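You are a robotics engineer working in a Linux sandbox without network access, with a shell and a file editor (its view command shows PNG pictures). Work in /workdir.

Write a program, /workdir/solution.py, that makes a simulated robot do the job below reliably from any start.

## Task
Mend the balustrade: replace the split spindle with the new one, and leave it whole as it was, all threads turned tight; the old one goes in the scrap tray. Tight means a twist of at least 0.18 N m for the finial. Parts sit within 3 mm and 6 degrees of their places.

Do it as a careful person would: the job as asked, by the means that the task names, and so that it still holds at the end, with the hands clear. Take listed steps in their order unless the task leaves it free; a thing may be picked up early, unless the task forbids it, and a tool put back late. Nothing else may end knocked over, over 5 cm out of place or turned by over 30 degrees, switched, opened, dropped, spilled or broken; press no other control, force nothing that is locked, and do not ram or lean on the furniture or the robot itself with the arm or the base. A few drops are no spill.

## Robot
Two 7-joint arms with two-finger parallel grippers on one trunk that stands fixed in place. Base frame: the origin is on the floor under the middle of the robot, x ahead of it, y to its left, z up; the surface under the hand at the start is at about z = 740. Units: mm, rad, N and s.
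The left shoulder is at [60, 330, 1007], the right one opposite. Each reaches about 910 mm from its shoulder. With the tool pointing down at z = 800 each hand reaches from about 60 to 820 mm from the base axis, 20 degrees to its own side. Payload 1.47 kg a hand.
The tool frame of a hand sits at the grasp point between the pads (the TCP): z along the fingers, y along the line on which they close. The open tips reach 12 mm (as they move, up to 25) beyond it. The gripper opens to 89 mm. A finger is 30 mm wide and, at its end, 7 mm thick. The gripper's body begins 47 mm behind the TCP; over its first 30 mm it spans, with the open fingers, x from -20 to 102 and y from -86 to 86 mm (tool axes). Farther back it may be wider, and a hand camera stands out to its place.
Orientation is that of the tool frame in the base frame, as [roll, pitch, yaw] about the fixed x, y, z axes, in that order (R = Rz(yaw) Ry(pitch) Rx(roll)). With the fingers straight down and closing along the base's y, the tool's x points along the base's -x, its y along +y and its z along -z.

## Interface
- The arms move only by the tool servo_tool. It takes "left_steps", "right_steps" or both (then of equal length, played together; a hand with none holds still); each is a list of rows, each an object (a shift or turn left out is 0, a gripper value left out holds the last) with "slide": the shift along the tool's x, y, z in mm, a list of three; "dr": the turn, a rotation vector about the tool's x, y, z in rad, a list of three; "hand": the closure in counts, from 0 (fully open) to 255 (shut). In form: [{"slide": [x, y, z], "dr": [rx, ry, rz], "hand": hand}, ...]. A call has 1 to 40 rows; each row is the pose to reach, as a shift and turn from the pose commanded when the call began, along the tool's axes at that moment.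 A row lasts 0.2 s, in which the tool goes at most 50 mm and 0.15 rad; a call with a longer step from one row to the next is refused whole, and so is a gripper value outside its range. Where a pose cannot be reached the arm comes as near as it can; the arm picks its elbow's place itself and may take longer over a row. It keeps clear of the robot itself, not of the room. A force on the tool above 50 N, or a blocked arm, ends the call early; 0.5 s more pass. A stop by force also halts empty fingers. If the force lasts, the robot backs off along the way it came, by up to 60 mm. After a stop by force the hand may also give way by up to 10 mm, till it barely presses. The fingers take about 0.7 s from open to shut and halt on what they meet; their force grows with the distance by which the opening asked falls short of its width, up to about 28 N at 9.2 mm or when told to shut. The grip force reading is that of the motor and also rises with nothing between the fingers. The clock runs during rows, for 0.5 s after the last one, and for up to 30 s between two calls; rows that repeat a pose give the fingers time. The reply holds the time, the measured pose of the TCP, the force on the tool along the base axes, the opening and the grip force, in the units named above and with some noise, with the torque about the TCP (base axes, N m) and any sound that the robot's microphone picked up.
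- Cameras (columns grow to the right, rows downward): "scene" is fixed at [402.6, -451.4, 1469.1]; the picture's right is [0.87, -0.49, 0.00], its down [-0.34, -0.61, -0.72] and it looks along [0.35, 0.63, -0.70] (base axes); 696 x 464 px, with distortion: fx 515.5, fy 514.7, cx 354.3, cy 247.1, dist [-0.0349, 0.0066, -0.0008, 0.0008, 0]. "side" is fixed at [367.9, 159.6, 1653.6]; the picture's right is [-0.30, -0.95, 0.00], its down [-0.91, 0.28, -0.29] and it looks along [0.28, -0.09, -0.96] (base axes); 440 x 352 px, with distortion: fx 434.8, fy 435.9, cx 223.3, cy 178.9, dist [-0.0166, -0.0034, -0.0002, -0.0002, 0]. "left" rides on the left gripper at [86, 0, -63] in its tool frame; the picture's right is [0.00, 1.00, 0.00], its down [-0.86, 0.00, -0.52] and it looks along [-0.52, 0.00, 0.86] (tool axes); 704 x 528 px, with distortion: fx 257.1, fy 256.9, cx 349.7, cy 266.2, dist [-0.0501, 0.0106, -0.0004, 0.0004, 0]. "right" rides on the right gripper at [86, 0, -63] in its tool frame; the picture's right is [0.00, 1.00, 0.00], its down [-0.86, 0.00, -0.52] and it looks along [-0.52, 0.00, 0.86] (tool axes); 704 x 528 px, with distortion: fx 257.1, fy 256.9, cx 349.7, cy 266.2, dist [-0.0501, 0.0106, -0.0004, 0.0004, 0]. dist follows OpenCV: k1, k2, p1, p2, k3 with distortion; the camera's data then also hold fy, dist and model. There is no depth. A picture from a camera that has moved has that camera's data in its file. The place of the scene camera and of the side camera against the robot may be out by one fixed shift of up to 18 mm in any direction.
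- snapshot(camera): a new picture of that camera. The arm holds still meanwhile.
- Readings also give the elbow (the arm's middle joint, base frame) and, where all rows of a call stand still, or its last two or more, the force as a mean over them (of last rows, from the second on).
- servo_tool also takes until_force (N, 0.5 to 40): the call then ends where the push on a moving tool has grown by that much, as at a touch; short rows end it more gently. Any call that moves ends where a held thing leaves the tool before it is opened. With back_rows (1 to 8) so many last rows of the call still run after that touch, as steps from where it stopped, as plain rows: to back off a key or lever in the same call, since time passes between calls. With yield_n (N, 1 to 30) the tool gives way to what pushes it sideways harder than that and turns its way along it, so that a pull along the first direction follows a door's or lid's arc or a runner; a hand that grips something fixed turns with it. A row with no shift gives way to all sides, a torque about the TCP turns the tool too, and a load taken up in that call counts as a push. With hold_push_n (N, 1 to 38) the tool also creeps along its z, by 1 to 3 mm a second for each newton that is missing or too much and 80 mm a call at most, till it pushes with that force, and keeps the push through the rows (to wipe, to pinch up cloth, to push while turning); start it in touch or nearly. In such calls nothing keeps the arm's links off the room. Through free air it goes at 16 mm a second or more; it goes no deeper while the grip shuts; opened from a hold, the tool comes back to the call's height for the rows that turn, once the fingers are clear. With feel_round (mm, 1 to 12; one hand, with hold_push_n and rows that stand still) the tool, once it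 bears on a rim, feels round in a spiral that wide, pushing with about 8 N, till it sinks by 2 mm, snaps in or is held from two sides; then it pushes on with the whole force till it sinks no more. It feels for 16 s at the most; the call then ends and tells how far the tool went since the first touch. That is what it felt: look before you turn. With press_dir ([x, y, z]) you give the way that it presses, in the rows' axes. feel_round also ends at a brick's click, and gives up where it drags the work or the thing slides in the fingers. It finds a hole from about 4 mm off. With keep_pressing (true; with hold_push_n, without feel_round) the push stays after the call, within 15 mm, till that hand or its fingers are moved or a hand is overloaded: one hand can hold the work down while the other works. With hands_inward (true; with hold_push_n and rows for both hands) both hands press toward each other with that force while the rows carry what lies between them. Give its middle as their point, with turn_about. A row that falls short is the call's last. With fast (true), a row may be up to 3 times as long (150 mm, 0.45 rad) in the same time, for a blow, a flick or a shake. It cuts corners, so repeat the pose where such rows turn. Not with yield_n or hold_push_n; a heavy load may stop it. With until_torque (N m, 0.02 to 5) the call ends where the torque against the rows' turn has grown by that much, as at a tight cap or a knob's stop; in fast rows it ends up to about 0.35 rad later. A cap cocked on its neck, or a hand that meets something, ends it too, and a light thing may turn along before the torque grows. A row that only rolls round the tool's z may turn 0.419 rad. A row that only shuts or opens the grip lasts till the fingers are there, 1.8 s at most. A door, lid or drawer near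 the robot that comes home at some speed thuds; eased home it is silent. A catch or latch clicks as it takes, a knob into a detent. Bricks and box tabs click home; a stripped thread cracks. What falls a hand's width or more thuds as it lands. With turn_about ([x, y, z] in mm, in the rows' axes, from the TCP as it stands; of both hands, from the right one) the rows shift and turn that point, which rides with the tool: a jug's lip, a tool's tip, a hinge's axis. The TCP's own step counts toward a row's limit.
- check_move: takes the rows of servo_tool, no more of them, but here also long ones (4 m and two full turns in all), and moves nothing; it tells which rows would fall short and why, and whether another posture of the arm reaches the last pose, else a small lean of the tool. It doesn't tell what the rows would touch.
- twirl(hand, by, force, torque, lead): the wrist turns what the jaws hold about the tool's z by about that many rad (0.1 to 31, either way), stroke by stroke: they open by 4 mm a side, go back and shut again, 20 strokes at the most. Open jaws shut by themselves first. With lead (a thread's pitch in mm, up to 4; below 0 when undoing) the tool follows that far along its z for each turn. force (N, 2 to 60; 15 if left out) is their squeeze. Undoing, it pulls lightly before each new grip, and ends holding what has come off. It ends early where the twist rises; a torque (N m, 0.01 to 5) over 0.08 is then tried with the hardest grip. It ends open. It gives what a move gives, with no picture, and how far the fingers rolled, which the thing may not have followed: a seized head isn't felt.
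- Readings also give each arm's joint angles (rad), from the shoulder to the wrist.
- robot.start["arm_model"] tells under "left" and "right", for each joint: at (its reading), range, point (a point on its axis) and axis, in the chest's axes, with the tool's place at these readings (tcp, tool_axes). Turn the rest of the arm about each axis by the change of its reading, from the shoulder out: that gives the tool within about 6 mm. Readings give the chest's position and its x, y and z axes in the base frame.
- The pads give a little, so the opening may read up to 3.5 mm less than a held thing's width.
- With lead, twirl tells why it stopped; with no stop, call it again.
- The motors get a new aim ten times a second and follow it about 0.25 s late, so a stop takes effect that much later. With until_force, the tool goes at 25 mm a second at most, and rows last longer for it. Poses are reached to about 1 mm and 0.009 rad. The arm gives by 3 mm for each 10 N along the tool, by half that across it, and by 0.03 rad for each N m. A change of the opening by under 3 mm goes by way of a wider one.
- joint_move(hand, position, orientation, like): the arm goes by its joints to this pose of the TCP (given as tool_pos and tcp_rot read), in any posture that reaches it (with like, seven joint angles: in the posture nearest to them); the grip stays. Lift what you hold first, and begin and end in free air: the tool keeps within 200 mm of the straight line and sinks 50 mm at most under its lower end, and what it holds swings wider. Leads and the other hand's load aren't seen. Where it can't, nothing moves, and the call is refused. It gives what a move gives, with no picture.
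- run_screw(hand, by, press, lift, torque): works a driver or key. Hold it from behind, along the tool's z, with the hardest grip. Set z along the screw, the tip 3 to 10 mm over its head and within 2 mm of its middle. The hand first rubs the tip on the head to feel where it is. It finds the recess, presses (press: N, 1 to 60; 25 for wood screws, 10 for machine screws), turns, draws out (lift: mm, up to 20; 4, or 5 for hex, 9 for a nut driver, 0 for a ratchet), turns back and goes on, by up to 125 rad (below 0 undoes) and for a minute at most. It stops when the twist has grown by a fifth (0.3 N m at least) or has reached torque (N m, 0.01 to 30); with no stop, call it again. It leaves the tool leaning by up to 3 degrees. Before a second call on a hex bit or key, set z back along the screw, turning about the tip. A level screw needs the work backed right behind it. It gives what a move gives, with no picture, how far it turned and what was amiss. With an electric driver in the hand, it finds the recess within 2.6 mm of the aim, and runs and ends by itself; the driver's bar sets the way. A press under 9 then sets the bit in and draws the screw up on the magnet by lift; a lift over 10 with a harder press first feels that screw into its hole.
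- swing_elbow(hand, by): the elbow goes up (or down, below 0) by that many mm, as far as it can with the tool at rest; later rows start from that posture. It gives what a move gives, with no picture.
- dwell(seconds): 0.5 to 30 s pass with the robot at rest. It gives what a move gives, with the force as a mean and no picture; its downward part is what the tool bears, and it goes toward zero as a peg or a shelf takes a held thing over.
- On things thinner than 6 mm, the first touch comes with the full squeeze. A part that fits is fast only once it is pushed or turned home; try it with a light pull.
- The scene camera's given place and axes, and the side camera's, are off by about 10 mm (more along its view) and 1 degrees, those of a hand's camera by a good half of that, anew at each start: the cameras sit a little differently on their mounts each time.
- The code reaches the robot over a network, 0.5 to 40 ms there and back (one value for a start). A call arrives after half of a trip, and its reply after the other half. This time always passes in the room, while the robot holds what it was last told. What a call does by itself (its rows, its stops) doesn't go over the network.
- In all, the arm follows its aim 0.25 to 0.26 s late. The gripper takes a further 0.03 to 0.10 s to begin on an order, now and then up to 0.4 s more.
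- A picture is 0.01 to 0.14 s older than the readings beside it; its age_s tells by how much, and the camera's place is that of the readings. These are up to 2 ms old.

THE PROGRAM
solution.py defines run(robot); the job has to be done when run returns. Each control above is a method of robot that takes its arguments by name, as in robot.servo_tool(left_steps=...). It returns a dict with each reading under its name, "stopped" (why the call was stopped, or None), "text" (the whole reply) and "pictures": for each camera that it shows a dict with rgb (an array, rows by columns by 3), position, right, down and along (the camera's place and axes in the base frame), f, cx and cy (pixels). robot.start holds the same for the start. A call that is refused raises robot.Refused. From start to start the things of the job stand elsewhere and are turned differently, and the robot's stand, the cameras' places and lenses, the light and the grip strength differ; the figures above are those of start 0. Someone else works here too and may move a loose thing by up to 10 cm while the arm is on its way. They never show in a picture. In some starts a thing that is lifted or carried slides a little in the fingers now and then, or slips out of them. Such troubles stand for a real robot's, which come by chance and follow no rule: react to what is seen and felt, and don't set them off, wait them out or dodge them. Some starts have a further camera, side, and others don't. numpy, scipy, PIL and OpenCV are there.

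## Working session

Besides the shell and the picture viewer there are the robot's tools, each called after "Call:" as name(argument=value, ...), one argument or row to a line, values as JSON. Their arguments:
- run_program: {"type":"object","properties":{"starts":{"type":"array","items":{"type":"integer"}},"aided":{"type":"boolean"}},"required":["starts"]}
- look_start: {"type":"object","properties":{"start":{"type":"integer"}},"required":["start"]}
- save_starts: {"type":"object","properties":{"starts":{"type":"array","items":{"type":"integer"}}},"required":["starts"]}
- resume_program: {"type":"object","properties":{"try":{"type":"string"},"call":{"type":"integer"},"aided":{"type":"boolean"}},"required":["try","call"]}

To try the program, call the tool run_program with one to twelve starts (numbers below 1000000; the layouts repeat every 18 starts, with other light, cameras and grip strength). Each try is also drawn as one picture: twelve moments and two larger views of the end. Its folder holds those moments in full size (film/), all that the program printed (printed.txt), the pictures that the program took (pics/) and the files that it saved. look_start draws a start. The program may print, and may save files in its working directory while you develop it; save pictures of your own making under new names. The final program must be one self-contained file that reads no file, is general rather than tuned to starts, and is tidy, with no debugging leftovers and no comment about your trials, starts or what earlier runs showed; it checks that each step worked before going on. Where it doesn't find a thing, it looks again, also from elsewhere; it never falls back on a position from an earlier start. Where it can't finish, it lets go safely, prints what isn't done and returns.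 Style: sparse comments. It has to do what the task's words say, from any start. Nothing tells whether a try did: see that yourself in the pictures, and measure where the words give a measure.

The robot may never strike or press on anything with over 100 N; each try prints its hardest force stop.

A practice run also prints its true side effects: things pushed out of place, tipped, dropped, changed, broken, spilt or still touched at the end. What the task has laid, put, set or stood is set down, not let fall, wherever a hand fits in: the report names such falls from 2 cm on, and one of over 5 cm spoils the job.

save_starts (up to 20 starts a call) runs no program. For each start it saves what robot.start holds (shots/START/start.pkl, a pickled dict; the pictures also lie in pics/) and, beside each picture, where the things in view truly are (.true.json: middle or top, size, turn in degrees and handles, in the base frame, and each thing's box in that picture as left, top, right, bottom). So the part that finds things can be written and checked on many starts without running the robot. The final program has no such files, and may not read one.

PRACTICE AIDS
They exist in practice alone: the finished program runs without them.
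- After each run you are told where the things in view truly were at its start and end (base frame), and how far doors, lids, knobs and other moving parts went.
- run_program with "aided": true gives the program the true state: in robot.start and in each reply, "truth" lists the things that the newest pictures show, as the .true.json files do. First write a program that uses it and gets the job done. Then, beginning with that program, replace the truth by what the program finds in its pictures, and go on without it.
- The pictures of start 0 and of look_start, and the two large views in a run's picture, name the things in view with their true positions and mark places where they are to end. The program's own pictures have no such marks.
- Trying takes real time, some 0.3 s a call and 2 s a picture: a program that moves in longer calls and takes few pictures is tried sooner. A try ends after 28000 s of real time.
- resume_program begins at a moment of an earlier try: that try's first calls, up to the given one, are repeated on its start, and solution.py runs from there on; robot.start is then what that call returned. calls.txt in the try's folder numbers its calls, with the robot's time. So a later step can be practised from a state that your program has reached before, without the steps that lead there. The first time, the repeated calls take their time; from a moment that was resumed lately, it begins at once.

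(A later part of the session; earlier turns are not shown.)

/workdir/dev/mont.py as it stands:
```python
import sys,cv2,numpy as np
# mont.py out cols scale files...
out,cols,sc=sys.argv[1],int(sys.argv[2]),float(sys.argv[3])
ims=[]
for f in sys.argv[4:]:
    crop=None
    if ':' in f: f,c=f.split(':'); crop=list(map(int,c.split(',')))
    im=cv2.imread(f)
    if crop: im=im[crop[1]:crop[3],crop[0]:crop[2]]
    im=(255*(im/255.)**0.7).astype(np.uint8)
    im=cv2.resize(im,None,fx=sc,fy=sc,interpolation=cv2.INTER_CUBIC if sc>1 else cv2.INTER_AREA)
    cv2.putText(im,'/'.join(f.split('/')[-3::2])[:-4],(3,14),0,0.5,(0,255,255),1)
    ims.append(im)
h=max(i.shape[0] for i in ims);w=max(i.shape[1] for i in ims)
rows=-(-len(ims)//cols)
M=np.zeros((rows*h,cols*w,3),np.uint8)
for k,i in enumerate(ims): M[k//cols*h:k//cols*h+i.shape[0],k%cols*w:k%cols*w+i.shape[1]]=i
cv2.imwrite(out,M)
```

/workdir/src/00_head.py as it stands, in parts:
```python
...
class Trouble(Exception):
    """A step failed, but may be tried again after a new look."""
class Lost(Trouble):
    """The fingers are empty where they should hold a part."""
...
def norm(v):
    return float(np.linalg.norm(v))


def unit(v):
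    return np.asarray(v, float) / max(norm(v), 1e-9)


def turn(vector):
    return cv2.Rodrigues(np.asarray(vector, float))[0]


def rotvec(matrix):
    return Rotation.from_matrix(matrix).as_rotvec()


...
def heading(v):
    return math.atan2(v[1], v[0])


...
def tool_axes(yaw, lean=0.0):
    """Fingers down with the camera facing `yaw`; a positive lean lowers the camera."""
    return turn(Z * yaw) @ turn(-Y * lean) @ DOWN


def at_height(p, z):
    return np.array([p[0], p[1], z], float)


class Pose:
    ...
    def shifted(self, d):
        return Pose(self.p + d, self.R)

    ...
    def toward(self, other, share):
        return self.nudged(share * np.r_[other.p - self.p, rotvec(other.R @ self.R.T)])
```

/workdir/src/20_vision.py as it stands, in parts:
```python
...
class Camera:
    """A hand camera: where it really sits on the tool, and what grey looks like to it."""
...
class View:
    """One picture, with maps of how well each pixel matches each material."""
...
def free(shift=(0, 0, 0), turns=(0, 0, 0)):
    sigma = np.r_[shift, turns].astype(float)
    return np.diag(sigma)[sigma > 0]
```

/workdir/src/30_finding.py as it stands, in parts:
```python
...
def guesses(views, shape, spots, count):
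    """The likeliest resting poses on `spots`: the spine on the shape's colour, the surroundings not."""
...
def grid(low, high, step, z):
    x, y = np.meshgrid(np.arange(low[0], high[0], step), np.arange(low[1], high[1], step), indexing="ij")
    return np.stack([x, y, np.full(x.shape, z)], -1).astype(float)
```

View /workdir/v/a.png

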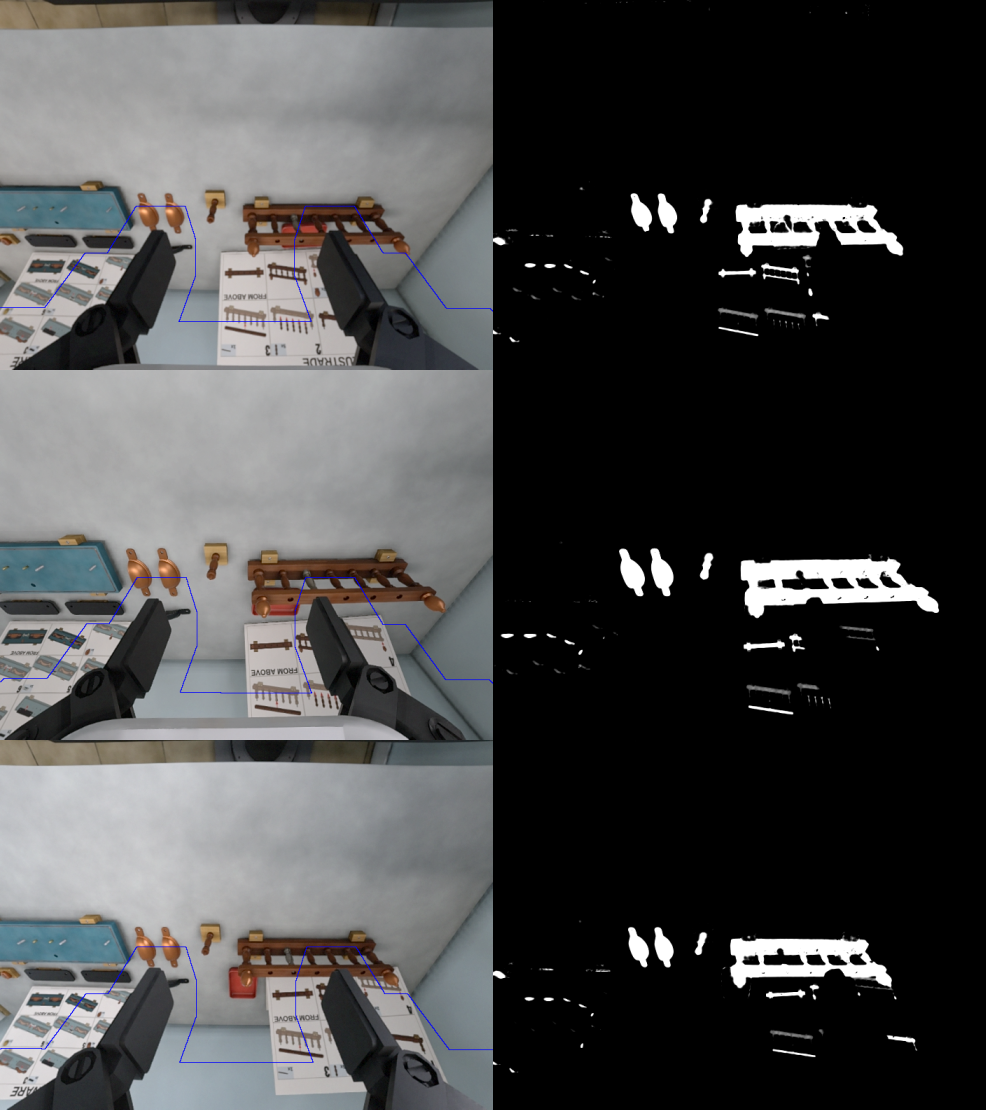

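```bash
cd /workdir && cat > src/40_arm.py <<'E'
# ---------------------------------------------------------------- the arms

def spaced(poses, step, angle):
    """The path through the poses, without its start, cut into steps of at most `step` mm and `angle` rad."""
    path = []
    for a, b in zip(poses, poses[1:]):
        n = math.ceil(max(norm(b.p - a.p) / step, norm(rotvec(b.R @ a.R.T)) / angle) - 1e-6)
        path += [a.toward(b, (k + 1) / n) for k in range(n)]
    return path or poses[-1:]


def rows_from(start, poses):
    rows, last = [], np.zeros(3)
    for pose in poses:
        local = start.inv @ pose
        vector = rotvec(local.R)
        last = min((vector + k * 2 * math.pi * unit(vector) for k in (0, -1, 1)), key=lambda v: norm(v - last))
        rows.append({"slide": local.p.tolist(), "dr": last.tolist()})
    return rows


def upright(pose):
    """The tool hung straight down from about the same wrist."""
    return Pose(pose.p - 180 * pose.R[:, 2] * (1, 1, 0), tool_axes(heading(pose.R[:, 1]) - math.pi / 2))


class Arm:
    """One arm. Its `twist` is the last joint's turn: 0 and 2 pi lie just past the stops."""

    def __init__(self, robot, side):
        self.robot, self.side = robot, side
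        self.sign = 1 if side == "left" else -1
        chest = Pose(robot.start["chest position"], np.transpose(robot.start["chest axes"]))
        self.shoulder = chest(robot.start["arm_model"][side]["point"][0])
        self.camera = self.held = self.hold = None
        self.read(robot.start)

    def read(self, reply):
        side = self.side
        self.pose = Pose(reply[side + "_tool_pos"], Rotation.from_euler("xyz", reply[side + "_tcp_rot"]).as_matrix())
        self.opening = max(reply[side + "_gripper_width"], 0.0)
        self.torque = reply[side + "_ft_torque"][2]
        self.elbow = np.array(reply[side + "_elbow"])
        self.stopped = reply["stopped"]
        if self.held and (self.opening < 4 or "left the tool" in (self.stopped or "")):
            part, self.held = self.held, None
            raise Lost(f"the {part.name} left the fingers")

    def servo(self, rows, **options):
        self.read(self.robot.servo_tool(**{self.side + "_steps": rows}, **options))

    def look(self):
        picture = self.robot.snapshot(camera=self.side)["pictures"][self.side]
        if self.camera is None:
            axes = Rotation.from_matrix(np.c_[picture["right"], picture["down"], picture["along"]]).as_matrix()
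            self.camera = Camera(self.pose.inv @ Pose(picture["position"], axes))
        return View(picture, self.camera, self.pose, self.opening)

    def twist(self, pose):
        pose = upright(pose)
        return self.sign * (heading(-pose.R[:, 0]) - heading(pose.p - self.shoulder)) % (2 * math.pi)

    def posed(self, p, twist):
        return Pose(p, tool_axes(heading(p - self.shoulder) + self.sign * twist))

    def stretch(self, pose):
        """How far from the shoulder the wrist has to be, as a share of the arm's length."""
        wrist = pose.R.T @ (pose.p - self.shoulder) - 247 * Z
        return math.hypot(norm(wrist[:2]) - 76, wrist[2]) / 649

    def way(self, start, goal):
        """Closely spaced poses to the goal that keep the last joint off its stops."""
        a, b = upright(start), upright(goal)
        first, change = self.twist(a), self.twist(b) - self.twist(a)
        if norm(rotvec(goal.R @ start.R.T)) < 0.4 and abs(change) < 2:
            return spaced([start, goal], 20, 0.13)
        n = math.ceil(max(norm(b.p - a.p) / 19, abs(change) / 0.11, 1))
        middle = [self.posed(a.p + s * (b.p - a.p), first + s * change) for s in np.linspace(0, 1, n + 1)]
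        return spaced([start] + middle + [goal], 20, 0.14)

    def reaches(self, path):
        path = path[::-1][::len(path) // 40 + 1][::-1]
        try:
            reply = self.robot.check_move(**{self.side + "_steps": rows_from(self.pose, path)})
        except self.robot.Refused:
            return False
        return "fall short" not in reply["text"]

    def follow(self, poses, step=30, **options):
        """Go through the poses; False if something stopped the arm."""
        path = [self.pose] + spaced([self.pose] + list(poses), step, 0.145)
        for k in range(0, len(path) - 1, 36):
            self.servo(rows_from(path[k], path[k + 1:k + 37]), **options)
            if self.stopped:
                return False
        return True

    def rise(self, by, step=20, **options):
        return self.follow([self.pose.shifted(by * Z)], step, **options)

    def settle(self, goal, within=0.6):
        """Creep up on a pose; the joints stick a little, so each try goes only part of the way."""
        for _ in range(8):
            miss, askew = norm((goal.p - self.pose.p) * (1, 1, 0.5)), rotvec(goal.R @ self.pose.R.T)
            if miss < within and norm(askew * (0.5, 0.5, 1)) < 0.008 * within:
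                return
            if not self.follow([self.pose.toward(goal, 1.0 if miss > 2.5 or norm(askew) > 0.02 else 0.55)], 15):
                break
        if norm(goal.p - self.pose.p) > 3:
            raise Trouble(f"the {self.side} hand did not get to its place")

    def roll(self, angle, advance=0.0, step=0.41, **options):
        n = max(math.ceil(abs(angle) / step), 1)
        self.servo([{"slide": [0, 0, advance * k / n], "dr": [0, 0, angle * k / n]} for k in range(1, n + 1)],
                   **options)

    def open(self, width):
        self.held = None
        self.servo([{"hand": round(float(np.interp(width, (0, 18.8, 36.7, 54, 88.7), (250, 200, 150, 100, 0))))}])

    def shut(self):
        self.servo([{"hand": 255}])

    def unwind(self, p):
        """Go to a place in free air in the plain posture, with the elbow on top."""
        pose = self.posed(np.array(p, float), 0.6)
        self.read(self.robot.joint_move(hand=self.side, position=pose.p.tolist(),
                                        orientation=Rotation.from_matrix(pose.R).as_euler("xyz").tolist(),
                                        like=[0.3, -0.3, 0, 2.1, 0, 1.3, -2.5]))

    def tuck_elbow(self):
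        aside = np.cross(Z, unit((upright(self.pose).p - self.shoulder) * (1, 1, 0)))
        if abs((self.elbow - self.shoulder) @ aside) > 50:
            try:
                self.read(self.robot.swing_elbow(hand=self.side, by=150))
            except self.robot.Refused:
                pass


E
cat > dev/harness.py <<'E'


# ================= practice harness (not part of the final file)
import pickle, time, traceback, builtins, sys
np.set_printoptions(precision=1, suppress=True, linewidth=200)
class Rec:
    def __init__(s, robot):
        s.r, s.start, s.Refused, s.calls = robot, robot.start, robot.Refused, []
        s.log = open('log.txt', 'w', buffering=1); s.pics = 0; s.t = 0; s.truth = None
    def note(s, *a): builtins.print(*a, file=s.log)
    def __getattr__(s, name):
        def call(**kw):
            f, st = sys._getframe(1), []
            while f and len(st) < 9: st.append(f.f_code.co_name); f = f.f_back
            st = [n for n in st if n not in ('servo', 'run', 'real_run', '<module>', '<listcomp>', '<genexpr>', 'inner', 'mend', 'main')][:4]
            try: rep = getattr(s.r, name)(**kw)
            except s.Refused as e:
                s.calls.append((name, kw, str(e))); s.note('#%d' % len(s.calls), name, '<'.join(st), 'REFUSED', e); raise
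            keep = dict(rep); keep['text'] = '\n'.join(l for l in rep['text'].split('\n') if not l.startswith(('truth', 'left_', 'right_', 'chest', 'time', 'left joints', 'right joints', 'head pan')))
            keep['pictures'] = {k: {**p, 'rgb': cv2.imencode('.png', np.asarray(p['rgb']))[1]} for k, p in rep.get('pictures', {}).items()}
            s.calls.append((name, kw, keep)); s.truth = rep.get('truth', s.truth)
            side = kw.get('hand') or kw.get('camera') or ('left' if 'left_steps' in kw else 'right')
            o = {k: v for k, v in kw.items() if k in ('until_force', 'until_torque', 'hold_push_n', 'feel_round')}
            if side + '_tool_pos' in rep:
                s.t = rep['time']
                s.note('#%d' % len(s.calls), '%.0fs' % s.t, side[0], '<'.join(st), o or '', np.array(rep[side + '_tool_pos']), 'f', np.array(rep[side + '_force']), 'tz', rep[side + '_ft_torque'][2], 'w', rep[side + '_gripper_width'], 'q', np.array(rep[side + '_joint angles'])[[2, 4, 5, 6]], 'ey %.0f' % rep[side + '_elbow'][1], keep['text'][:110].replace('\n', '|'))
            else: s.note('#%d' % len(s.calls), name, side[0], '<'.join(st), keep['text'][:160] if name != 'snapshot' else '')
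            return rep
        return call
def fmt(p): return 'None' if p is None else '%s ax%s yaw %.0f' % (p.p, (p.R[:, 2] * 100).round().astype(int), math.degrees(heading(p.R[:, 0])))
real_run = run
def run(robot):
    global print, REC
    REC = rec = Rec(robot)
    def print(*a): builtins.print('%.0fs' % rec.t, *a); rec.note('PRINT', *a)
    try:
        if 'instrument' in globals(): instrument(rec)
        real_run(rec)
    except Exception:
        rec.note(traceback.format_exc()); builtins.print(traceback.format_exc()[-300:])
    finally:
        if not getattr(robot, 'fake', False):
            pickle.dump(({k: v for k, v in robot.start.items() if k != 'pictures'}, rec.calls), open('calls.pkl', 'wb'))
E
cat > dev/s1.py <<'E'
def run(robot):
    arms = [Arm(robot, "right"), Arm(robot, "left")]
    views = []
    for arm in arms:
        arm.open(0)
        arm.unwind((450, 220 * arm.sign, TABLE_ABOUT + 320))
    views = [arm.look() for arm in arms]
    spots = grid((300, -450), (850, 450), 6, TABLE_ABOUT).reshape(-1, 3)
    fits = [fit([v], BALUSTRADE, g, free((15, 15, 10), (0, 0, 0.05)), (12, 8, 5, 3, 2)) for v in views for g in guesses([v], BALUSTRADE, spots, 4)]
    REC.note([round(f[1], 2) for f in fits])
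    frame = max(fits, key=lambda f: f[1])[0]
    frame = Pose(at_height(frame.p, TABLE_ABOUT), turn(Z * (heading(frame.R[:, 0]) % math.pi)))
    frame, share = fit(views, BALUSTRADE, frame, free((15, 15, 2), (0, 0, 0.03)), (16, 12, 8, 5, 3, 2), True)
    REC.note(fmt(frame), share)
    for arm in arms:
        s = arm.sign
        stands = [arm.posed(frame((70 * s, 30, 230)), 0.6), arm.posed(frame((40 * s, 60, 240)), 2.0), arm.posed(frame((100 * s, 10, 240)), 3.6), arm.posed(frame((110 * s, 90, 240)), 5.0)]
        if s < 0: stands.insert(1, Pose(frame((-40, 75, 165)), tool_axes(heading(frame.R[:, 0]) - math.pi / 2, 0.65)))
        for stand in stands:
            path = arm.way(arm.pose, stand)
            arm.reaches(path)
            arm.follow(path); arm.tuck_elbow()
            views.append(arm.look())
            frame, share = fit(views, BALUSTRADE, frame, free((10, 10, 2), (0, 0, 0.02)), (16, 8, 4, 2), True)
            REC.note(fmt(frame), share, arm.camera.mount.p)
        path = arm.way(arm.pose, arm.posed(np.array((330., 300 * s, 1020)), 0.6))
        arm.reaches(path + arm.way(path[-1], arm.pose))
        arm.follow(path); arm.tuck_elbow(); arm.look()
    print(fmt(frame), round(share, 2))
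E
cat src/*.py dev/s1.py dev/harness.py > solution.py && python3 -c "import solution"
```

```text
(no output)
```

Call:
run_program(
  starts=[0,1,3,6,9,11,15,17,18],
  aided=true,
)

```text
start 0: the program ran to its end; ended at 62 s after 42 calls; force stops 0; side effects: none; picture: runs/011_start0/film.png
truly, at the start (base frame, mm): spindle middle [610.0, 200.0, 805.0], turned -90.0 degrees; spindle middle [610.0, 145.0, 805.0], turned -90.0 degrees; spindle middle [610.0, 90.0, 805.0], turned -90.0 degrees; spindle middle [570.0, -172.0, 793.0], turned -90.0 degrees; spindle middle [610.0, -20.0, 805.0], turned -90.0 degrees; top rail middle [610.0, 90.0, 848.0], turned -90.0 degrees; finial middle [610.0, 255.0, 875.0], turned -90.0 degrees; finial middle [610.0, -75.0, 875.0], turned -90.0 degrees; split spindle middle [610.0, 35.0, 805.0], turned -90.0 degrees; scrap tray top [698.0, 80.0, 744.0], turned 4.0 degrees
truly, at the end (base frame, mm): spindle middle [610.0, 200.0, 805.0], turned -90.0 degrees; spindle middle [610.0, 145.0, 805.0], turned -90.0 degrees; spindle middle [610.0, 90.0, 805.0], turned -90.0 degrees; spindle middle [570.0, -172.0, 793.0], turned -90.0 degrees; spindle middle [610.0, -20.0, 805.0], turned -90.0 degrees; top rail middle [610.0, 90.0, 848.0], turned -90.0 degrees; finial middle [610.0, 255.0, 875.0], turned -90.0 degrees; finial middle [610.0, -75.0, 875.0], turned -90.0 degrees; split spindle middle [610.0, 35.0, 805.0], turned -90.0 degrees; scrap tray top [698.0, 80.0, 744.0], turned 4.0 degrees; copper cup pull middle [630.0, -290.0, 752.0], turned 0.0 degrees; copper cup pull middle [630.0, -365.0, 752.0], turned 0.0 degrees; scrap tray middle [698.0, 80.0, 751.0], turned 4.0 degrees
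62s [609.9  90.3 740.1] ax[  0   0 100] yaw 90 0.88

start 1: the program ran to its end; ended at 63 s after 43 calls; force stops 0; side effects: none; picture: runs/011_start1/film.png
truly, at the start (base frame, mm): spindle middle [660.0, 200.0, 805.0], turned -90.0 degrees; spindle middle [660.0, 145.0, 805.0], turned -90.0 degrees; spindle middle [660.0, 90.0, 805.0], turned -90.0 degrees; spindle middle [620.0, -172.0, 793.0], turned -90.0 degrees; spindle middle [660.0, -20.0, 805.0], turned -90.0 degrees; top rail middle [660.0, 90.0, 848.0], turned -90.0 degrees; finial middle [660.0, 255.0, 875.0], turned -90.0 degrees; finial middle [660.0, -75.0, 875.0], turned -90.0 degrees; split spindle middle [660.0, 35.0, 805.0], turned -90.0 degrees; scrap tray top [828.0, -165.0, 744.0], turned -153.0 degrees
truly, at the end (base frame, mm): spindle middle [660.0, 200.0, 805.0], turned -90.0 degrees; spindle middle [660.0, 145.0, 805.0], turned -90.0 degrees; spindle middle [660.0, 90.0, 805.0], turned -90.0 degrees; spindle middle [620.0, -172.0, 793.0], turned -90.0 degrees; spindle middle [660.0, -20.0, 805.0], turned -90.0 degrees; top rail middle [660.0, 90.0, 848.0], turned -90.0 degrees; finial middle [660.0, 255.0, 875.0], turned -90.0 degrees; finial middle [660.0, -75.0, 875.0], turned -90.0 degrees; split spindle middle [660.0, 35.0, 805.0], turned -90.0 degrees; scrap tray top [828.0, -165.0, 744.0], turned -153.0 degrees; copper cup pull middle [680.0, -290.0, 752.0], turned 0.0 degrees; copper cup pull middle [680.0, -365.0, 752.0], turned 0.0 degrees
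63s [659.9  90.  740.2] ax[  0   0 100] yaw 90 0.87

start 3: the program ran to its end; ended at 70 s after 43 calls; force stops 0; side effects: pressed on window side with the arm or base; picture: runs/011_start3/film.png
truly, at the start (base frame, mm): spindle middle [660.0, 300.0, 805.0], turned -90.0 degrees; spindle middle [660.0, 245.0, 805.0], turned -90.0 degrees; spindle middle [660.0, 190.0, 805.0], turned -90.0 degrees; spindle middle [620.0, -72.0, 793.0], turned -90.0 degrees; spindle middle [660.0, 80.0, 805.0], turned -90.0 degrees; top rail middle [660.0, 190.0, 848.0], turned -90.0 degrees; finial middle [660.0, 355.0, 875.0], turned -90.0 degrees; finial middle [660.0, 25.0, 875.0], turned -90.0 degrees; split spindle middle [660.0, 135.0, 805.0], turned -90.0 degrees; scrap tray top [790.0, -69.0, 744.0], turned -30.0 degrees
truly, at the end (base frame, mm): spindle middle [660.0, 300.0, 805.0], turned -90.0 degrees; spindle middle [660.0, 245.0, 805.0], turned -90.0 degrees; spindle middle [660.0, 190.0, 805.0], turned -90.0 degrees; spindle middle [620.0, -72.0, 793.0], turned -90.0 degrees; spindle middle [660.0, 80.0, 805.0], turned -90.0 degrees; top rail middle [660.0, 190.0, 848.0], turned -90.0 degrees; finial middle [660.0, 355.0, 875.0], turned -90.0 degrees; finial middle [660.0, 25.0, 875.0], turned -90.0 degrees; split spindle middle [660.0, 135.0, 805.0], turned -90.0 degrees; scrap tray top [790.0, -69.0, 744.0], turned -30.0 degrees; copper cup pull middle [680.0, -265.0, 752.0], turned 0.0 degrees
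70s [660.1 190.1 738. ] ax[  0   0 100] yaw 90 0.83

start 6: the program ran to its end; ended at 74 s after 43 calls; force stops 0; side effects: pressed on window side with the arm or base; picture: runs/011_start6/film.png
truly, at the start (base frame, mm): spindle middle [610.0, 200.0, 805.0], turned -90.0 degrees; spindle middle [610.0, 145.0, 805.0], turned -90.0 degrees; spindle middle [610.0, 90.0, 805.0], turned -90.0 degrees; spindle middle [570.0, -172.0, 793.0], turned -90.0 degrees; spindle middle [610.0, -20.0, 805.0], turned -90.0 degrees; top rail middle [610.0, 90.0, 848.0], turned -90.0 degrees; finial middle [610.0, 255.0, 875.0], turned -90.0 degrees; finial middle [610.0, -75.0, 875.0], turned -90.0 degrees; split spindle middle [610.0, 35.0, 805.0], turned -90.0 degrees; scrap tray top [726.0, -173.0, 744.0], turned -74.0 degrees; copper cup pull middle [630.0, -290.0, 752.0], turned 0.0 degrees; copper cup pull middle [630.0, -365.0, 752.0], turned 0.0 degrees; leaflet middle [802.0, 212.0, 873.0], turned -84.0 degrees; scrap tray middle [726.0, -173.0, 751.0], turned -74.0 degrees
truly, at the end (base frame, mm): spindle middle [610.0, 200.0, 805.0], turned -90.0 degrees; spindle middle [610.0, 145.0, 805.0], turned -90.0 degrees; spindle middle [610.0, 90.0, 805.0], turned -90.0 degrees; spindle middle [570.0, -172.0, 793.0], turned -90.0 degrees; spindle middle [610.0, -20.0, 805.0], turned -90.0 degrees; top rail middle [610.0, 90.0, 848.0], turned -90.0 degrees; finial middle [610.0, 255.0, 875.0], turned -90.0 degrees; finial middle [610.0, -75.0, 875.0], turned -90.0 degrees; split spindle middle [610.0, 35.0, 805.0], turned -90.0 degrees; scrap tray top [726.0, -173.0, 744.0], turned -74.0 degrees; copper cup pull middle [630.0, -290.0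, 752.0], turned 0.0 degrees; copper cup pull middle [630.0, -365.0, 752.0], turned 0.0 degrees
74s [723.8 142.4 733.4] ax[  0   0 100] yaw 89 0.11

start 9: the program ran to its end; ended at 61 s after 42 calls; force stops 0; side effects: none; picture: runs/011_start9/film.png
truly, at the start (base frame, mm): spindle middle [610.0, 200.0, 805.0], turned -90.0 degrees; spindle middle [610.0, 145.0, 805.0], turned -90.0 degrees; spindle middle [610.0, 90.0, 805.0], turned -90.0 degrees; spindle middle [570.0, -172.0, 793.0], turned -90.0 degrees; spindle middle [610.0, -20.0, 805.0], turned -90.0 degrees; top rail middle [610.0, 90.0, 848.0], turned -90.0 degrees; finial middle [610.0, 255.0, 875.0], turned -90.0 degrees; finial middle [610.0, -75.0, 875.0], turned -90.0 degrees; split spindle middle [610.0, 35.0, 805.0], turned -90.0 degrees; scrap tray top [420.0, -14.0, 744.0], turned 29.0 degrees; scrap tray middle [420.0, -14.0, 751.0], turned 29.0 degrees
truly, at the end (base frame, mm): spindle middle [610.0, 200.0, 805.0], turned -90.0 degrees; spindle middle [610.0, 145.0, 805.0], turned -90.0 degrees; spindle middle [610.0, 90.0, 805.0], turned -90.0 degrees; spindle middle [570.0, -172.0, 793.0], turned -90.0 degrees; spindle middle [610.0, -20.0, 805.0], turned -90.0 degrees; top rail middle [610.0, 90.0, 848.0], turned -90.0 degrees; finial middle [610.0, 255.0, 875.0], turned -90.0 degrees; finial middle [610.0, -75.0, 875.0], turned -90.0 degrees; split spindle middle [610.0, 35.0, 805.0], turned -90.0 degrees; scrap tray top [420.0, -14.0, 744.0], turned 29.0 degrees; scrap tray middle [420.0, -14.0, 751.0], turned 29.0 degrees; copper cup pull middle [630.0, -290.0, 752.0], turned 0.0 degrees; copper cup pull middle [630.0, -365.0, 752.0], turned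 0.0 degrees; leaflet middle [775.0, 64.0, 873.0], turned -90.0 degrees
60s [610.1 -19.7 741. ] ax[  0   0 100] yaw 90 0.42

start 11: the program ran to its end; ended at 61 s after 42 calls; force stops 0; side effects: none; picture: runs/011_start11/film.png
truly, at the start (base frame, mm): spindle middle [610.0, 200.0, 805.0], turned -90.0 degrees; spindle middle [610.0, 145.0, 805.0], turned -90.0 degrees; spindle middle [610.0, 90.0, 805.0], turned -90.0 degrees; spindle middle [570.0, -172.0, 793.0], turned -90.0 degrees; spindle middle [610.0, -20.0, 805.0], turned -90.0 degrees; top rail middle [610.0, 90.0, 848.0], turned -90.0 degrees; finial middle [610.0, 255.0, 875.0], turned -90.0 degrees; finial middle [610.0, -75.0, 875.0], turned -90.0 degrees; split spindle middle [610.0, 35.0, 805.0], turned -90.0 degrees; scrap tray top [479.0, 50.0, 744.0], turned -135.0 degrees; scrap tray middle [479.0, 50.0, 751.0], turned -135.0 degrees
truly, at the end (base frame, mm): spindle middle [610.0, 200.0, 805.0], turned -90.0 degrees; spindle middle [610.0, 145.0, 805.0], turned -90.0 degrees; spindle middle [610.0, 90.0, 805.0], turned -90.0 degrees; spindle middle [570.0, -172.0, 793.0], turned -90.0 degrees; spindle middle [610.0, -20.0, 805.0], turned -90.0 degrees; top rail middle [610.0, 90.0, 848.0], turned -90.0 degrees; finial middle [610.0, 255.0, 875.0], turned -90.0 degrees; finial middle [610.0, -75.0, 875.0], turned -90.0 degrees; split spindle middle [610.0, 35.0, 805.0], turned -90.0 degrees; scrap tray top [479.0, 50.0, 744.0], turned -135.0 degrees; scrap tray middle [479.0, 50.0, 751.0], turned -135.0 degrees; copper cup pull middle [630.0, -290.0, 752.0], turned 0.0 degrees; copper cup pull middle [630.0, -365.0, 752.0], turned 0.0 degrees
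61s [609.9  90.2 740.2] ax[  0   0 100] yaw 90 0.85

start 15: the program ran to its end; ended at 62 s after 42 calls; force stops 0; side effects: none; picture: runs/011_start15/film.png
truly, at the start (base frame, mm): spindle middle [610.0, 200.0, 805.0], turned -90.0 degrees; spindle middle [610.0, 145.0, 805.0], turned -90.0 degrees; spindle middle [610.0, 90.0, 805.0], turned -90.0 degrees; spindle middle [570.0, -172.0, 793.0], turned -90.0 degrees; spindle middle [610.0, -20.0, 805.0], turned -90.0 degrees; top rail middle [610.0, 90.0, 848.0], turned -90.0 degrees; finial middle [610.0, 255.0, 875.0], turned -90.0 degrees; finial middle [610.0, -75.0, 875.0], turned -90.0 degrees; split spindle middle [610.0, 35.0, 805.0], turned -90.0 degrees; scrap tray top [686.0, -148.0, 744.0], turned -59.0 degrees; copper cup pull middle [630.0, -290.0, 752.0], turned 0.0 degrees; scrap tray middle [686.0, -148.0, 751.0], turned -59.0 degrees; copper cup pull middle [630.0, -365.0, 752.0], turned 0.0 degrees
truly, at the end (base frame, mm): spindle middle [610.0, 200.0, 805.0], turned -90.0 degrees; spindle middle [610.0, 145.0, 805.0], turned -90.0 degrees; spindle middle [610.0, 90.0, 805.0], turned -90.0 degrees; spindle middle [570.0, -172.0, 793.0], turned -90.0 degrees; spindle middle [610.0, -20.0, 805.0], turned -90.0 degrees; top rail middle [610.0, 90.0, 848.0], turned -90.0 degrees; finial middle [610.0, 255.0, 875.0], turned -90.0 degrees; finial middle [610.0, -75.0, 875.0], turned -90.0 degrees; split spindle middle [610.0, 35.0, 805.0], turned -90.0 degrees; scrap tray top [686.0, -148.0, 744.0], turned -59.0 degrees; copper cup pull middle [630.0, -290.0, 752.0], turned 0.0 degrees; copper cup pull middle [630.0, -365.0, 752.0], turned 0.0 degrees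; leaflet middle [808.0, 170.0, 873.0], turned -105.0 degrees
62s [610.   90.  740.7] ax[  0   0 100] yaw 90 0.84

start 17: the program ran to its end; ended at 68 s after 42 calls; force stops 0; side effects: none; picture: runs/011_start17/film.png
truly, at the start (base frame, mm): spindle middle [610.0, 250.0, 805.0], turned -90.0 degrees; spindle middle [610.0, 195.0, 805.0], turned -90.0 degrees; spindle middle [610.0, 140.0, 805.0], turned -90.0 degrees; spindle middle [570.0, -122.0, 793.0], turned -90.0 degrees; spindle middle [610.0, 30.0, 805.0], turned -90.0 degrees; top rail middle [610.0, 140.0, 848.0], turned -90.0 degrees; finial middle [610.0, 305.0, 875.0], turned -90.0 degrees; finial middle [610.0, -25.0, 875.0], turned -90.0 degrees; split spindle middle [610.0, 85.0, 805.0], turned -90.0 degrees; scrap tray top [801.0, -107.0, 744.0], turned -77.0 degrees
truly, at the end (base frame, mm): spindle middle [610.0, 250.0, 805.0], turned -90.0 degrees; spindle middle [610.0, 195.0, 805.0], turned -90.0 degrees; spindle middle [610.0, 140.0, 805.0], turned -90.0 degrees; spindle middle [570.0, -122.0, 793.0], turned -90.0 degrees; spindle middle [610.0, 30.0, 805.0], turned -90.0 degrees; top rail middle [610.0, 140.0, 848.0], turned -90.0 degrees; finial middle [610.0, 305.0, 875.0], turned -90.0 degrees; finial middle [610.0, -25.0, 875.0], turned -90.0 degrees; split spindle middle [610.0, 85.0, 805.0], turned -90.0 degrees; scrap tray top [801.0, -107.0, 744.0], turned -77.0 degrees; copper cup pull middle [630.0, -315.0, 752.0], turned 0.0 degrees; copper cup pull middle [630.0, -240.0, 752.0], turned 0.0 degrees
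68s [609.9 140.5 741.1] ax[  0   0 100] yaw 90 0.86

start 18: the program ran to its end; ended at 67 s after 42 calls; force stops 0; side effects: none; picture: runs/011_start18/film.png
truly, at the start (base frame, mm): spindle middle [610.0, 200.0, 805.0], turned -90.0 degrees; spindle middle [610.0, 145.0, 805.0], turned -90.0 degrees; spindle middle [610.0, 90.0, 805.0], turned -90.0 degrees; spindle middle [570.0, -172.0, 793.0], turned -90.0 degrees; spindle middle [610.0, -20.0, 805.0], turned -90.0 degrees; top rail middle [610.0, 90.0, 848.0], turned -90.0 degrees; finial middle [610.0, 255.0, 875.0], turned -90.0 degrees; finial middle [610.0, -75.0, 875.0], turned -90.0 degrees; split spindle middle [610.0, 35.0, 805.0], turned -90.0 degrees; scrap tray top [698.0, 80.0, 744.0], turned 4.0 degrees; copper cup pull middle [630.0, -365.0, 752.0], turned 0.0 degrees
truly, at the end (base frame, mm): spindle middle [610.0, 200.0, 805.0], turned -90.0 degrees; spindle middle [610.0, 145.0, 805.0], turned -90.0 degrees; spindle middle [610.0, 90.0, 805.0], turned -90.0 degrees; spindle middle [570.0, -172.0, 793.0], turned -90.0 degrees; spindle middle [610.0, -20.0, 805.0], turned -90.0 degrees; top rail middle [610.0, 90.0, 848.0], turned -90.0 degrees; finial middle [610.0, 255.0, 875.0], turned -90.0 degrees; finial middle [610.0, -75.0, 875.0], turned -90.0 degrees; split spindle middle [610.0, 35.0, 805.0], turned -90.0 degrees; scrap tray top [698.0, 80.0, 744.0], turned 4.0 degrees; copper cup pull middle [630.0, -290.0, 752.0], turned 0.0 degrees; copper cup pull middle [630.0, -365.0, 752.0], turned 0.0 degrees; scrap tray middle [698.0, 80.0, 751.0], turned 4.0 degrees
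67s [610.   90.3 740.4] ax[  0   0 100] yaw 90 0.87
```

```bash
cd /workdir && for n in 3 6 9; do echo == $n; head -8 runs/011_start$n/log.txt | grep -v snapshot | cut -c1-260; done; echo; grep -v "snapshot\|every row" runs/011_start0/log.txt | cut -c1-150 | tail -24; grep -h "fall short\|REFUSED\|tuck" runs/011_*/log.txt | cut -c1-220
```

```text
== 3
#1 1s r open<_run_code<_run_module_as_main  [ 389.6  -39.8 1059.9] f [0.6 0.2 0.3] tz 0.04 w 1.6 q [ 0.1  0.   1.4 -2.4] ey -320 
#2 3s r unwind<_run_code<_run_module_as_main  [ 450.5 -219.2 1059.7] f [ 0.1 -0.4 -1. ] tz 0.04 w 1.6 q [-0.1 -0.   1.4 -2.5] ey -339 
#3 4s l open<_run_code<_run_module_as_main  [ 481.9  379.1 1075.1] f [-0.2 -0.2 -0.2] tz 0.0 w 2.2 q [1.1 0.4 1.5 2.7] ey 210 
#4 11s l unwind<_run_code<_run_module_as_main  [ 449.8  220.1 1059.7] f [-0.4  0.  -0.2] tz 0.01 w 2.2 q [-0.  -0.   1.4 -2.5] ey 337 
[0.13, 0.14, 0.12, 0.1, 0.09, 0.08, 0.18, 0.85]
[664.6 188.7 739.8] ax[  0   0 100] yaw 90 0.7678746327130265
== 6
#1 2s r open<_run_code<_run_module_as_main  [ 469.8 -182.  1074. ] f [0.5 0.  0.1] tz 0.0 w 1.3 q [-1.1 -0.4  1.5 -2.5] ey -423 
#2 4s r unwind<_run_code<_run_module_as_main  [ 450.  -219.5 1059.9] f [0.3 0.  1. ] tz 0.0 w 1.3 q [-0.1 -0.   1.4 -2.5] ey -343 
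#3 5s l open<_run_code<_run_module_as_main  [ 462.8  318.  1050.3] f [-0.4  0.2  0. ] tz -0.02 w 1.0 q [1.  0.4 1.4 2.8] ey 195 
#4 12s l unwind<_run_code<_run_module_as_main  [ 450.2  220.  1060.1] f [-0.6  0.  -0.4] tz 0.03 w 1.0 q [-0.  -0.   1.4 -2.5] ey 338 
[0.21, 0.24, 0.22, 0.19, 0.19, 0.14, 0.13, 0.12]
[687.5 134.8 739.7] ax[  0   0 100] yaw 89 0.22892635314995563
== 9
#1 1s r open<_run_code<_run_module_as_main  [ 386.8  -61.5 1115.8] f [-0.1  1.   0.1] tz -0.01 w 1.5 q [ 0.   0.   1.5 -2.5] ey -326 
#2 2s r unwind<_run_code<_run_module_as_main  [ 449.9 -219.6 1060. ] f [-0.5 -0.4  0. ] tz -0.03 w 1.5 q [-0.1 -0.   1.4 -2.5] ey -340 
#3 4s l open<_run_code<_run_module_as_main  [ 373.4  273.1 1078. ] f [-0.5  0.5  0.2] tz 0.0 w 0.7 q [-0.3 -0.2  1.5 -2.8] ey 408 
#4 5s l unwind<_run_code<_run_module_as_main  [ 450.4  220.  1060. ] f [-0.3  0.4  0.5] tz 0.01 w 0.7 q [-0.1 -0.   1.4 -2.5] ey 341 
[0.22, 0.07, 0.11, 0.08, 0.18, 0.11, 0.48, 0.3]
[613.8 -20.3 739.6] ax[  0   0 100] yaw 91 0.4779145546705286

#8 10s r follow<_run_code<_run_module_as_main  [580.8  19.7 970.4] f [-1.1 -0.1  0.6] tz 0.0 w 1.4 q [ 0.1 -0.1  1.3 -2.5] ey -224 
[609.2  90.3 740.1] ax[  0   0 100] yaw 90 0.8541973490427098 [ 86.9  -0.3 -60.8]
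#11 14s r follow<_run_code<_run_module_as_main  [536.2  47.8 905.6] f [ 0.3 -0.7 -0.5] tz -0.02 w 1.4 q [-0.1 -0.9  0.5 -1.6] ey -230 
[609.9  89.8 739.9] ax[  0   0 100] yaw 90 0.8697478991596639 [ 86.2  -0.1 -61. ]
#14 19s r follow<_run_code<_run_module_as_main  [553.   51.7 978.3] f [ 0.1 -0.8 -0.7] tz -0.02 w 1.4 q [-0.   0.   1.3 -1.2] ey -208 
[609.9  90.4 740. ] ax[  0   0 100] yaw 90 0.8703798767967146 [ 86.1   0.4 -61. ]
#17 23s r follow<_run_code<_run_module_as_main  [600.5 -12.  981.4] f [ 0.9  0.6 -0.6] tz -0.01 w 1.4 q [-0.3  0.2  1.4  0.4] ey -204 
[609.9  90.3 740.1] ax[  0   0 100] yaw 90 0.8820224719101124 [ 86.    0.3 -61.1]
#20 26s r follow<_run_code<_run_module_as_main  [520.6 -19.9 980.3] f [ 0.3  0.1 -0.4] tz 0.01 w 1.4 q [-0.6  0.2  1.2  1.7] ey -224 
[609.9  90.3 740.1] ax[  0   0 100] yaw 90 0.8890246385664834 [ 85.9   0.2 -61.2]
#23 34s r follow<_run_code<_run_module_as_main  [ 357.4 -257.5 1012.6] f [ 0.2 -0.4  0.6] tz -0.02 w 1.4 q [-0.7 -0.5  1.4 -1.4] ey -515 
#24 36s r follow<_run_code<_run_module_as_main  [ 330.2 -299.4 1017.7] f [ 0.3  0.  -0.1] tz 0.03 w 1.4 q [-0.7 -0.6  1.6 -1.9] ey -564 
#25 38s r tuck_elbow<_run_code<_run_module_as_main  [ 330.5 -299.6 1017.9] f [ 0.2  0.2 -1. ] tz 0.03 w 1.4 q [-0.2 -0.1  1.4 -2.4] ey -392 right hand
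#28 40s l follow<_run_code<_run_module_as_main  [579.8 160.6 970.9] f [0.3 0.1 0.3] tz 0.0 w 2.0 q [-0.   0.   1.2 -2.6] ey 288 
[609.9  90.3 740.1] ax[  0   0 100] yaw 90 0.8887675223011106 [ 83.3   2.7 -68.4]
#31 44s l follow<_run_code<_run_module_as_main  [548.6 130.8 979.8] f [-1.  -0.4 -0.5] tz -0.03 w 2.0 q [-0.1  0.   1.2 -1.2] ey 288 
[609.9  90.3 740.1] ax[  0   0 100] yaw 90 0.8881892443839347 [ 83.8   1.5 -68.8]
#34 48s l follow<_run_code<_run_module_as_main  [599.5 189.5 980.4] f [-0.4 -0.5  0.8] tz 0.02 w 2.0 q [-0.4  0.1  1.2  0.4] ey 273 
[609.9  90.3 740.1] ax[  0   0 100] yaw 90 0.8781584250503798 [ 83.7   1.6 -68.8]
#37 52s l follow<_run_code<_run_module_as_main  [519.9 199.6 979.4] f [-0.9  0.   0.8] tz 0.01 w 2.0 q [-0.4  0.   1.1  1.9] ey 312 
[609.9  90.3 740.1] ax[  0   0 100] yaw 90 0.8814935064935064 [ 83.8   1.6 -68.8]
#40 60s l follow<_run_code<_run_module_as_main  [408.7 259.6 998.9] f [-0.1 -0.2  0. ] tz 0.03 w 2.0 q [-0.5 -0.3  1.2 -0.5] ey 415 the left forearm l
#41 62s l tuck_elbow<_run_code<_run_module_as_main  [408.7 259.4 999. ] f [ 0.5 -0.4 -0.4] tz 0.03 w 2.0 q [-0.3 -0.2  1.2 -0.6] ey 384 left hand out 
PRINT [609.9  90.3 740.1] ax[  0   0 100] yaw 90 0.88
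#25 38s r tuck_elbow<_run_code<_run_module_as_main  [ 330.5 -299.6 1017.9] f [ 0.2  0.2 -1. ] tz 0.03 w 1.4 q [-0.2 -0.1  1.4 -2.4] ey -392 right hand out of reach, approached as far as the arm can: row 1
#41 62s l tuck_elbow<_run_code<_run_module_as_main  [408.7 259.4 999. ] f [ 0.5 -0.4 -0.4] tz 0.03 w 2.0 q [-0.3 -0.2  1.2 -0.6] ey 384 left hand out of reach, approached as far as the arm can: row 1|hardest press of bas
#21 28s r tuck_elbow<_run_code<_run_module_as_main  [569.1 -26.1 979.6] f [-0.5 -0.6  0. ] tz -0.01 w 1.3 q [-0.5  0.2  1.3  1.7] ey -206 right hand out of reach, approached as far as the arm can: row 1
#26 39s r tuck_elbow<_run_code<_run_module_as_main  [ 328.2 -300.9 1019.9] f [-0.4 -0.1  0.3] tz 0.04 w 1.3 q [-0.2 -0.1  1.4 -2.4] ey -397 right hand out of reach, approached as far as the arm can: row 1
#42 63s l tuck_elbow<_run_code<_run_module_as_main  [ 428.5  256.6 1001. ] f [-0.2  0.1  0.2] tz 0.01 w 0.7 q [-0.5 -0.2  1.2 -0.5] ey 398 left hand out of reach, approached as far as the arm can: row 1|hardest press of 
#25 38s r tuck_elbow<_run_code<_run_module_as_main  [ 329.8 -299.8 1018.3] f [ 0.   0.5 -0.2] tz -0.01 w 1.6 q [-0.2 -0.1  1.4 -2.4] ey -389 right hand out of reach, approached as far as the arm can: row 1
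#41 61s l tuck_elbow<_run_code<_run_module_as_main  [ 406.8  258.2 1000.1] f [ 1.3 -0.2  0.2] tz 0.02 w 1.0 q [-0.3 -0.1  1.2 -0.6] ey 384 left hand out of reach, approached as far as the arm can: row 1|hardest press of 
#25 38s r tuck_elbow<_run_code<_run_module_as_main  [ 330.1 -299.6 1021.3] f [-0.3 -0.3  0.3] tz 0.0 w 1.0 q [-0.1 -0.1  1.4 -2.4] ey -379 right hand out of reach, approached as far as the arm can: row 1
#41 62s l tuck_elbow<_run_code<_run_module_as_main  [ 409.2  261.  1000.5] f [-0.2 -1.   0.3] tz 0.02 w 1.2 q [-0.3 -0.2  1.2 -0.6] ey 386 left hand out of reach, approached as far as the arm can: row 1|hardest press of 
#25 43s r tuck_elbow<_run_code<_run_module_as_main  [ 329.4 -299.5 1021.8] f [ 0.   1.4 -0.1] tz 0.01 w 1.7 q [-0.1 -0.1  1.4 -2.5] ey -377 right hand out of reach, approached as far as the arm can: row 1
#41 68s l tuck_elbow<_run_code<_run_module_as_main  [ 371.1  292.1 1013.5] f [ 0.7  0.6 -0.4] tz 0.0 w 2.0 q [-0.4 -0.2  1.3 -1.4] ey 417 left hand out of reach, approached as far as the arm can: row 1|hardest press of b
#25 43s r tuck_elbow<_run_code<_run_module_as_main  [ 330.5 -298.9 1020. ] f [0.2 0.7 0.1] tz 0.01 w 1.6 q [-0.1 -0.   1.4 -2.5] ey -365 right hand out of reach, approached as far as the arm can: row 1
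#41 67s l tuck_elbow<_run_code<_run_module_as_main  [ 406.6  260.7 1000.1] f [0.2 0.  0.2] tz -0.01 w 1.1 q [-0.4 -0.2  1.2 -0.6] ey 392 left hand out of reach, approached as far as the arm can: row 1|hardest press of ba
#7 check_move r reaches<_run_code<_run_module_as_main right hand would fall short: row 18, 19, 20 (row 18: the arm is stretched; short by 9.0 mm and 0.0 rad; no clear posture reaches the last pose from here; it doe
#10 check_move r reaches<_run_code<_run_module_as_main right hand would fall short: row 9, 10, 11, 12, 13, 14, 15, 16 (row 9: the arm would meet the other arm; short by 5.0 mm and 0.0 rad; no clear posture reaches t
#13 check_move r reaches<_run_code<_run_module_as_main right hand would fall short: row 9, 10, 11, 12 (row 9: the arm is stretched; short by 11.0 mm and 0.105 rad; no clear posture reaches the last pose from here; i
#16 check_move r reaches<_run_code<_run_module_as_main right hand would fall short: row 3, 4, 5, 6, 7, 8, 9, 10, 11, 12, 13, 14, 15, 16, 17, 18, 19, 20 (row 3: the arm is stretched; short by 4.0 mm and 0.052 rad; no
#25 42s r tuck_elbow<_run_code<_run_module_as_main  [ 331.4 -300.7 1019.9] f [0.2 1.  0.4] tz -0.04 w 1.6 q [-0.  -0.   1.4 -2.5] ey -356 right hand out of reach, approached as far as the arm can: row 1
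#42 70s l tuck_elbow<_run_code<_run_module_as_main  [ 343.5  301.3 1019.9] f [-0.2 -0.5 -0.5] tz -0.01 w 2.2 q [-0.2 -0.1  1.4 -2.2] ey 394 left hand out of reach, approached as far as the arm can: row 1|the left forearm
#7 check_move r reaches<_run_code<_run_module_as_main right hand would fall short: row 18, 19 (row 18: the arm is stretched; short by 11.0 mm and 0.0 rad; no clear posture reaches the last pose from here; it does w
#13 check_move r reaches<_run_code<_run_module_as_main right hand would fall short: row 17, 18 (row 17: the arm is stretched; short by 13.0 mm and 0.105 rad; no clear posture reaches the last pose from here; it does
#16 check_move r reaches<_run_code<_run_module_as_main right hand would fall short: row 3, 4, 5, 6, 7, 8, 9, 10, 11, 12, 13, 14, 15, 16, 17, 18 (row 3: the arm is stretched; short by 3.0 mm and 0.052 rad; no clear p
#25 46s r tuck_elbow<_run_code<_run_module_as_main  [ 331.5 -301.1 1021.6] f [ 0.   0.3 -0.4] tz -0.02 w 1.3 q [-0.1 -0.1  1.4 -2.5] ey -374 right hand out of reach, approached as far as the arm can: row 1
#38 62s l tuck_elbow<_run_code<_run_module_as_main  [635.3 256.6 975.6] f [-0.2 -0.4 -0.3] tz -0.01 w 1.0 q [-0.4  0.2  1.2  1.7] ey 273 left hand out of reach, approached as far as the arm can: row 1
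#42 74s l tuck_elbow<_run_code<_run_module_as_main  [ 375.5  294.2 1009.9] f [0.5 0.3 1. ] tz 0.01 w 1.0 q [-0.2 -0.1  1.3 -1.8] ey 373 left hand out of reach, approached as far as the arm can: row 1|hardest press of bas
#25 37s r tuck_elbow<_run_code<_run_module_as_main  [ 331.  -298.5 1019.4] f [ 0.1 -0.3 -0.3] tz 0.02 w 1.5 q [-0.3 -0.2  1.4 -2.3] ey -417 right hand out of reach, approached as far as the arm can: row 1
#41 60s l tuck_elbow<_run_code<_run_module_as_main  [ 406.5  215.3 1001.4] f [-0.2  0.4 -0.5] tz 0.02 w 0.7 q [-0.4 -0.2  1.2 -0.7] ey 389 left hand out of reach, approached as far as the arm can: row 1|hardest press of 
```

```bash
cd /workdir && ls runs/011_start3/film runs/011_start6/pics | head -30 | tr '\n' ' '; python3 dev/mont.py v/a.png 3 0.6 $(ls runs/011_start3/film/*.png | sed -n '1,3p') $(ls runs/011_start6/pics/*.png | grep -v 000_ | head -2) $(ls runs/011_start9/pics/*.png | grep -v 000_ | sed -n 2p)
```

```text
runs/011_start3/film: 00_0s.png 01_11s.png 02_17s.png 03_17s.png 04_22s.png 05_31s.png 06_39s.png 07_45s.png 08_53s.png 09_53s.png 10_65s.png 11_70s.png  runs/011_start6/pics: 000_left.json 000_left.png 000_right.json 000_right.png 000_scene.json 000_scene.png 000_side.json 000_side.png 007_right.json 007_right.png 008_left.json 008_left.png 012_right.json 012_right.png 015_right.json 
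```

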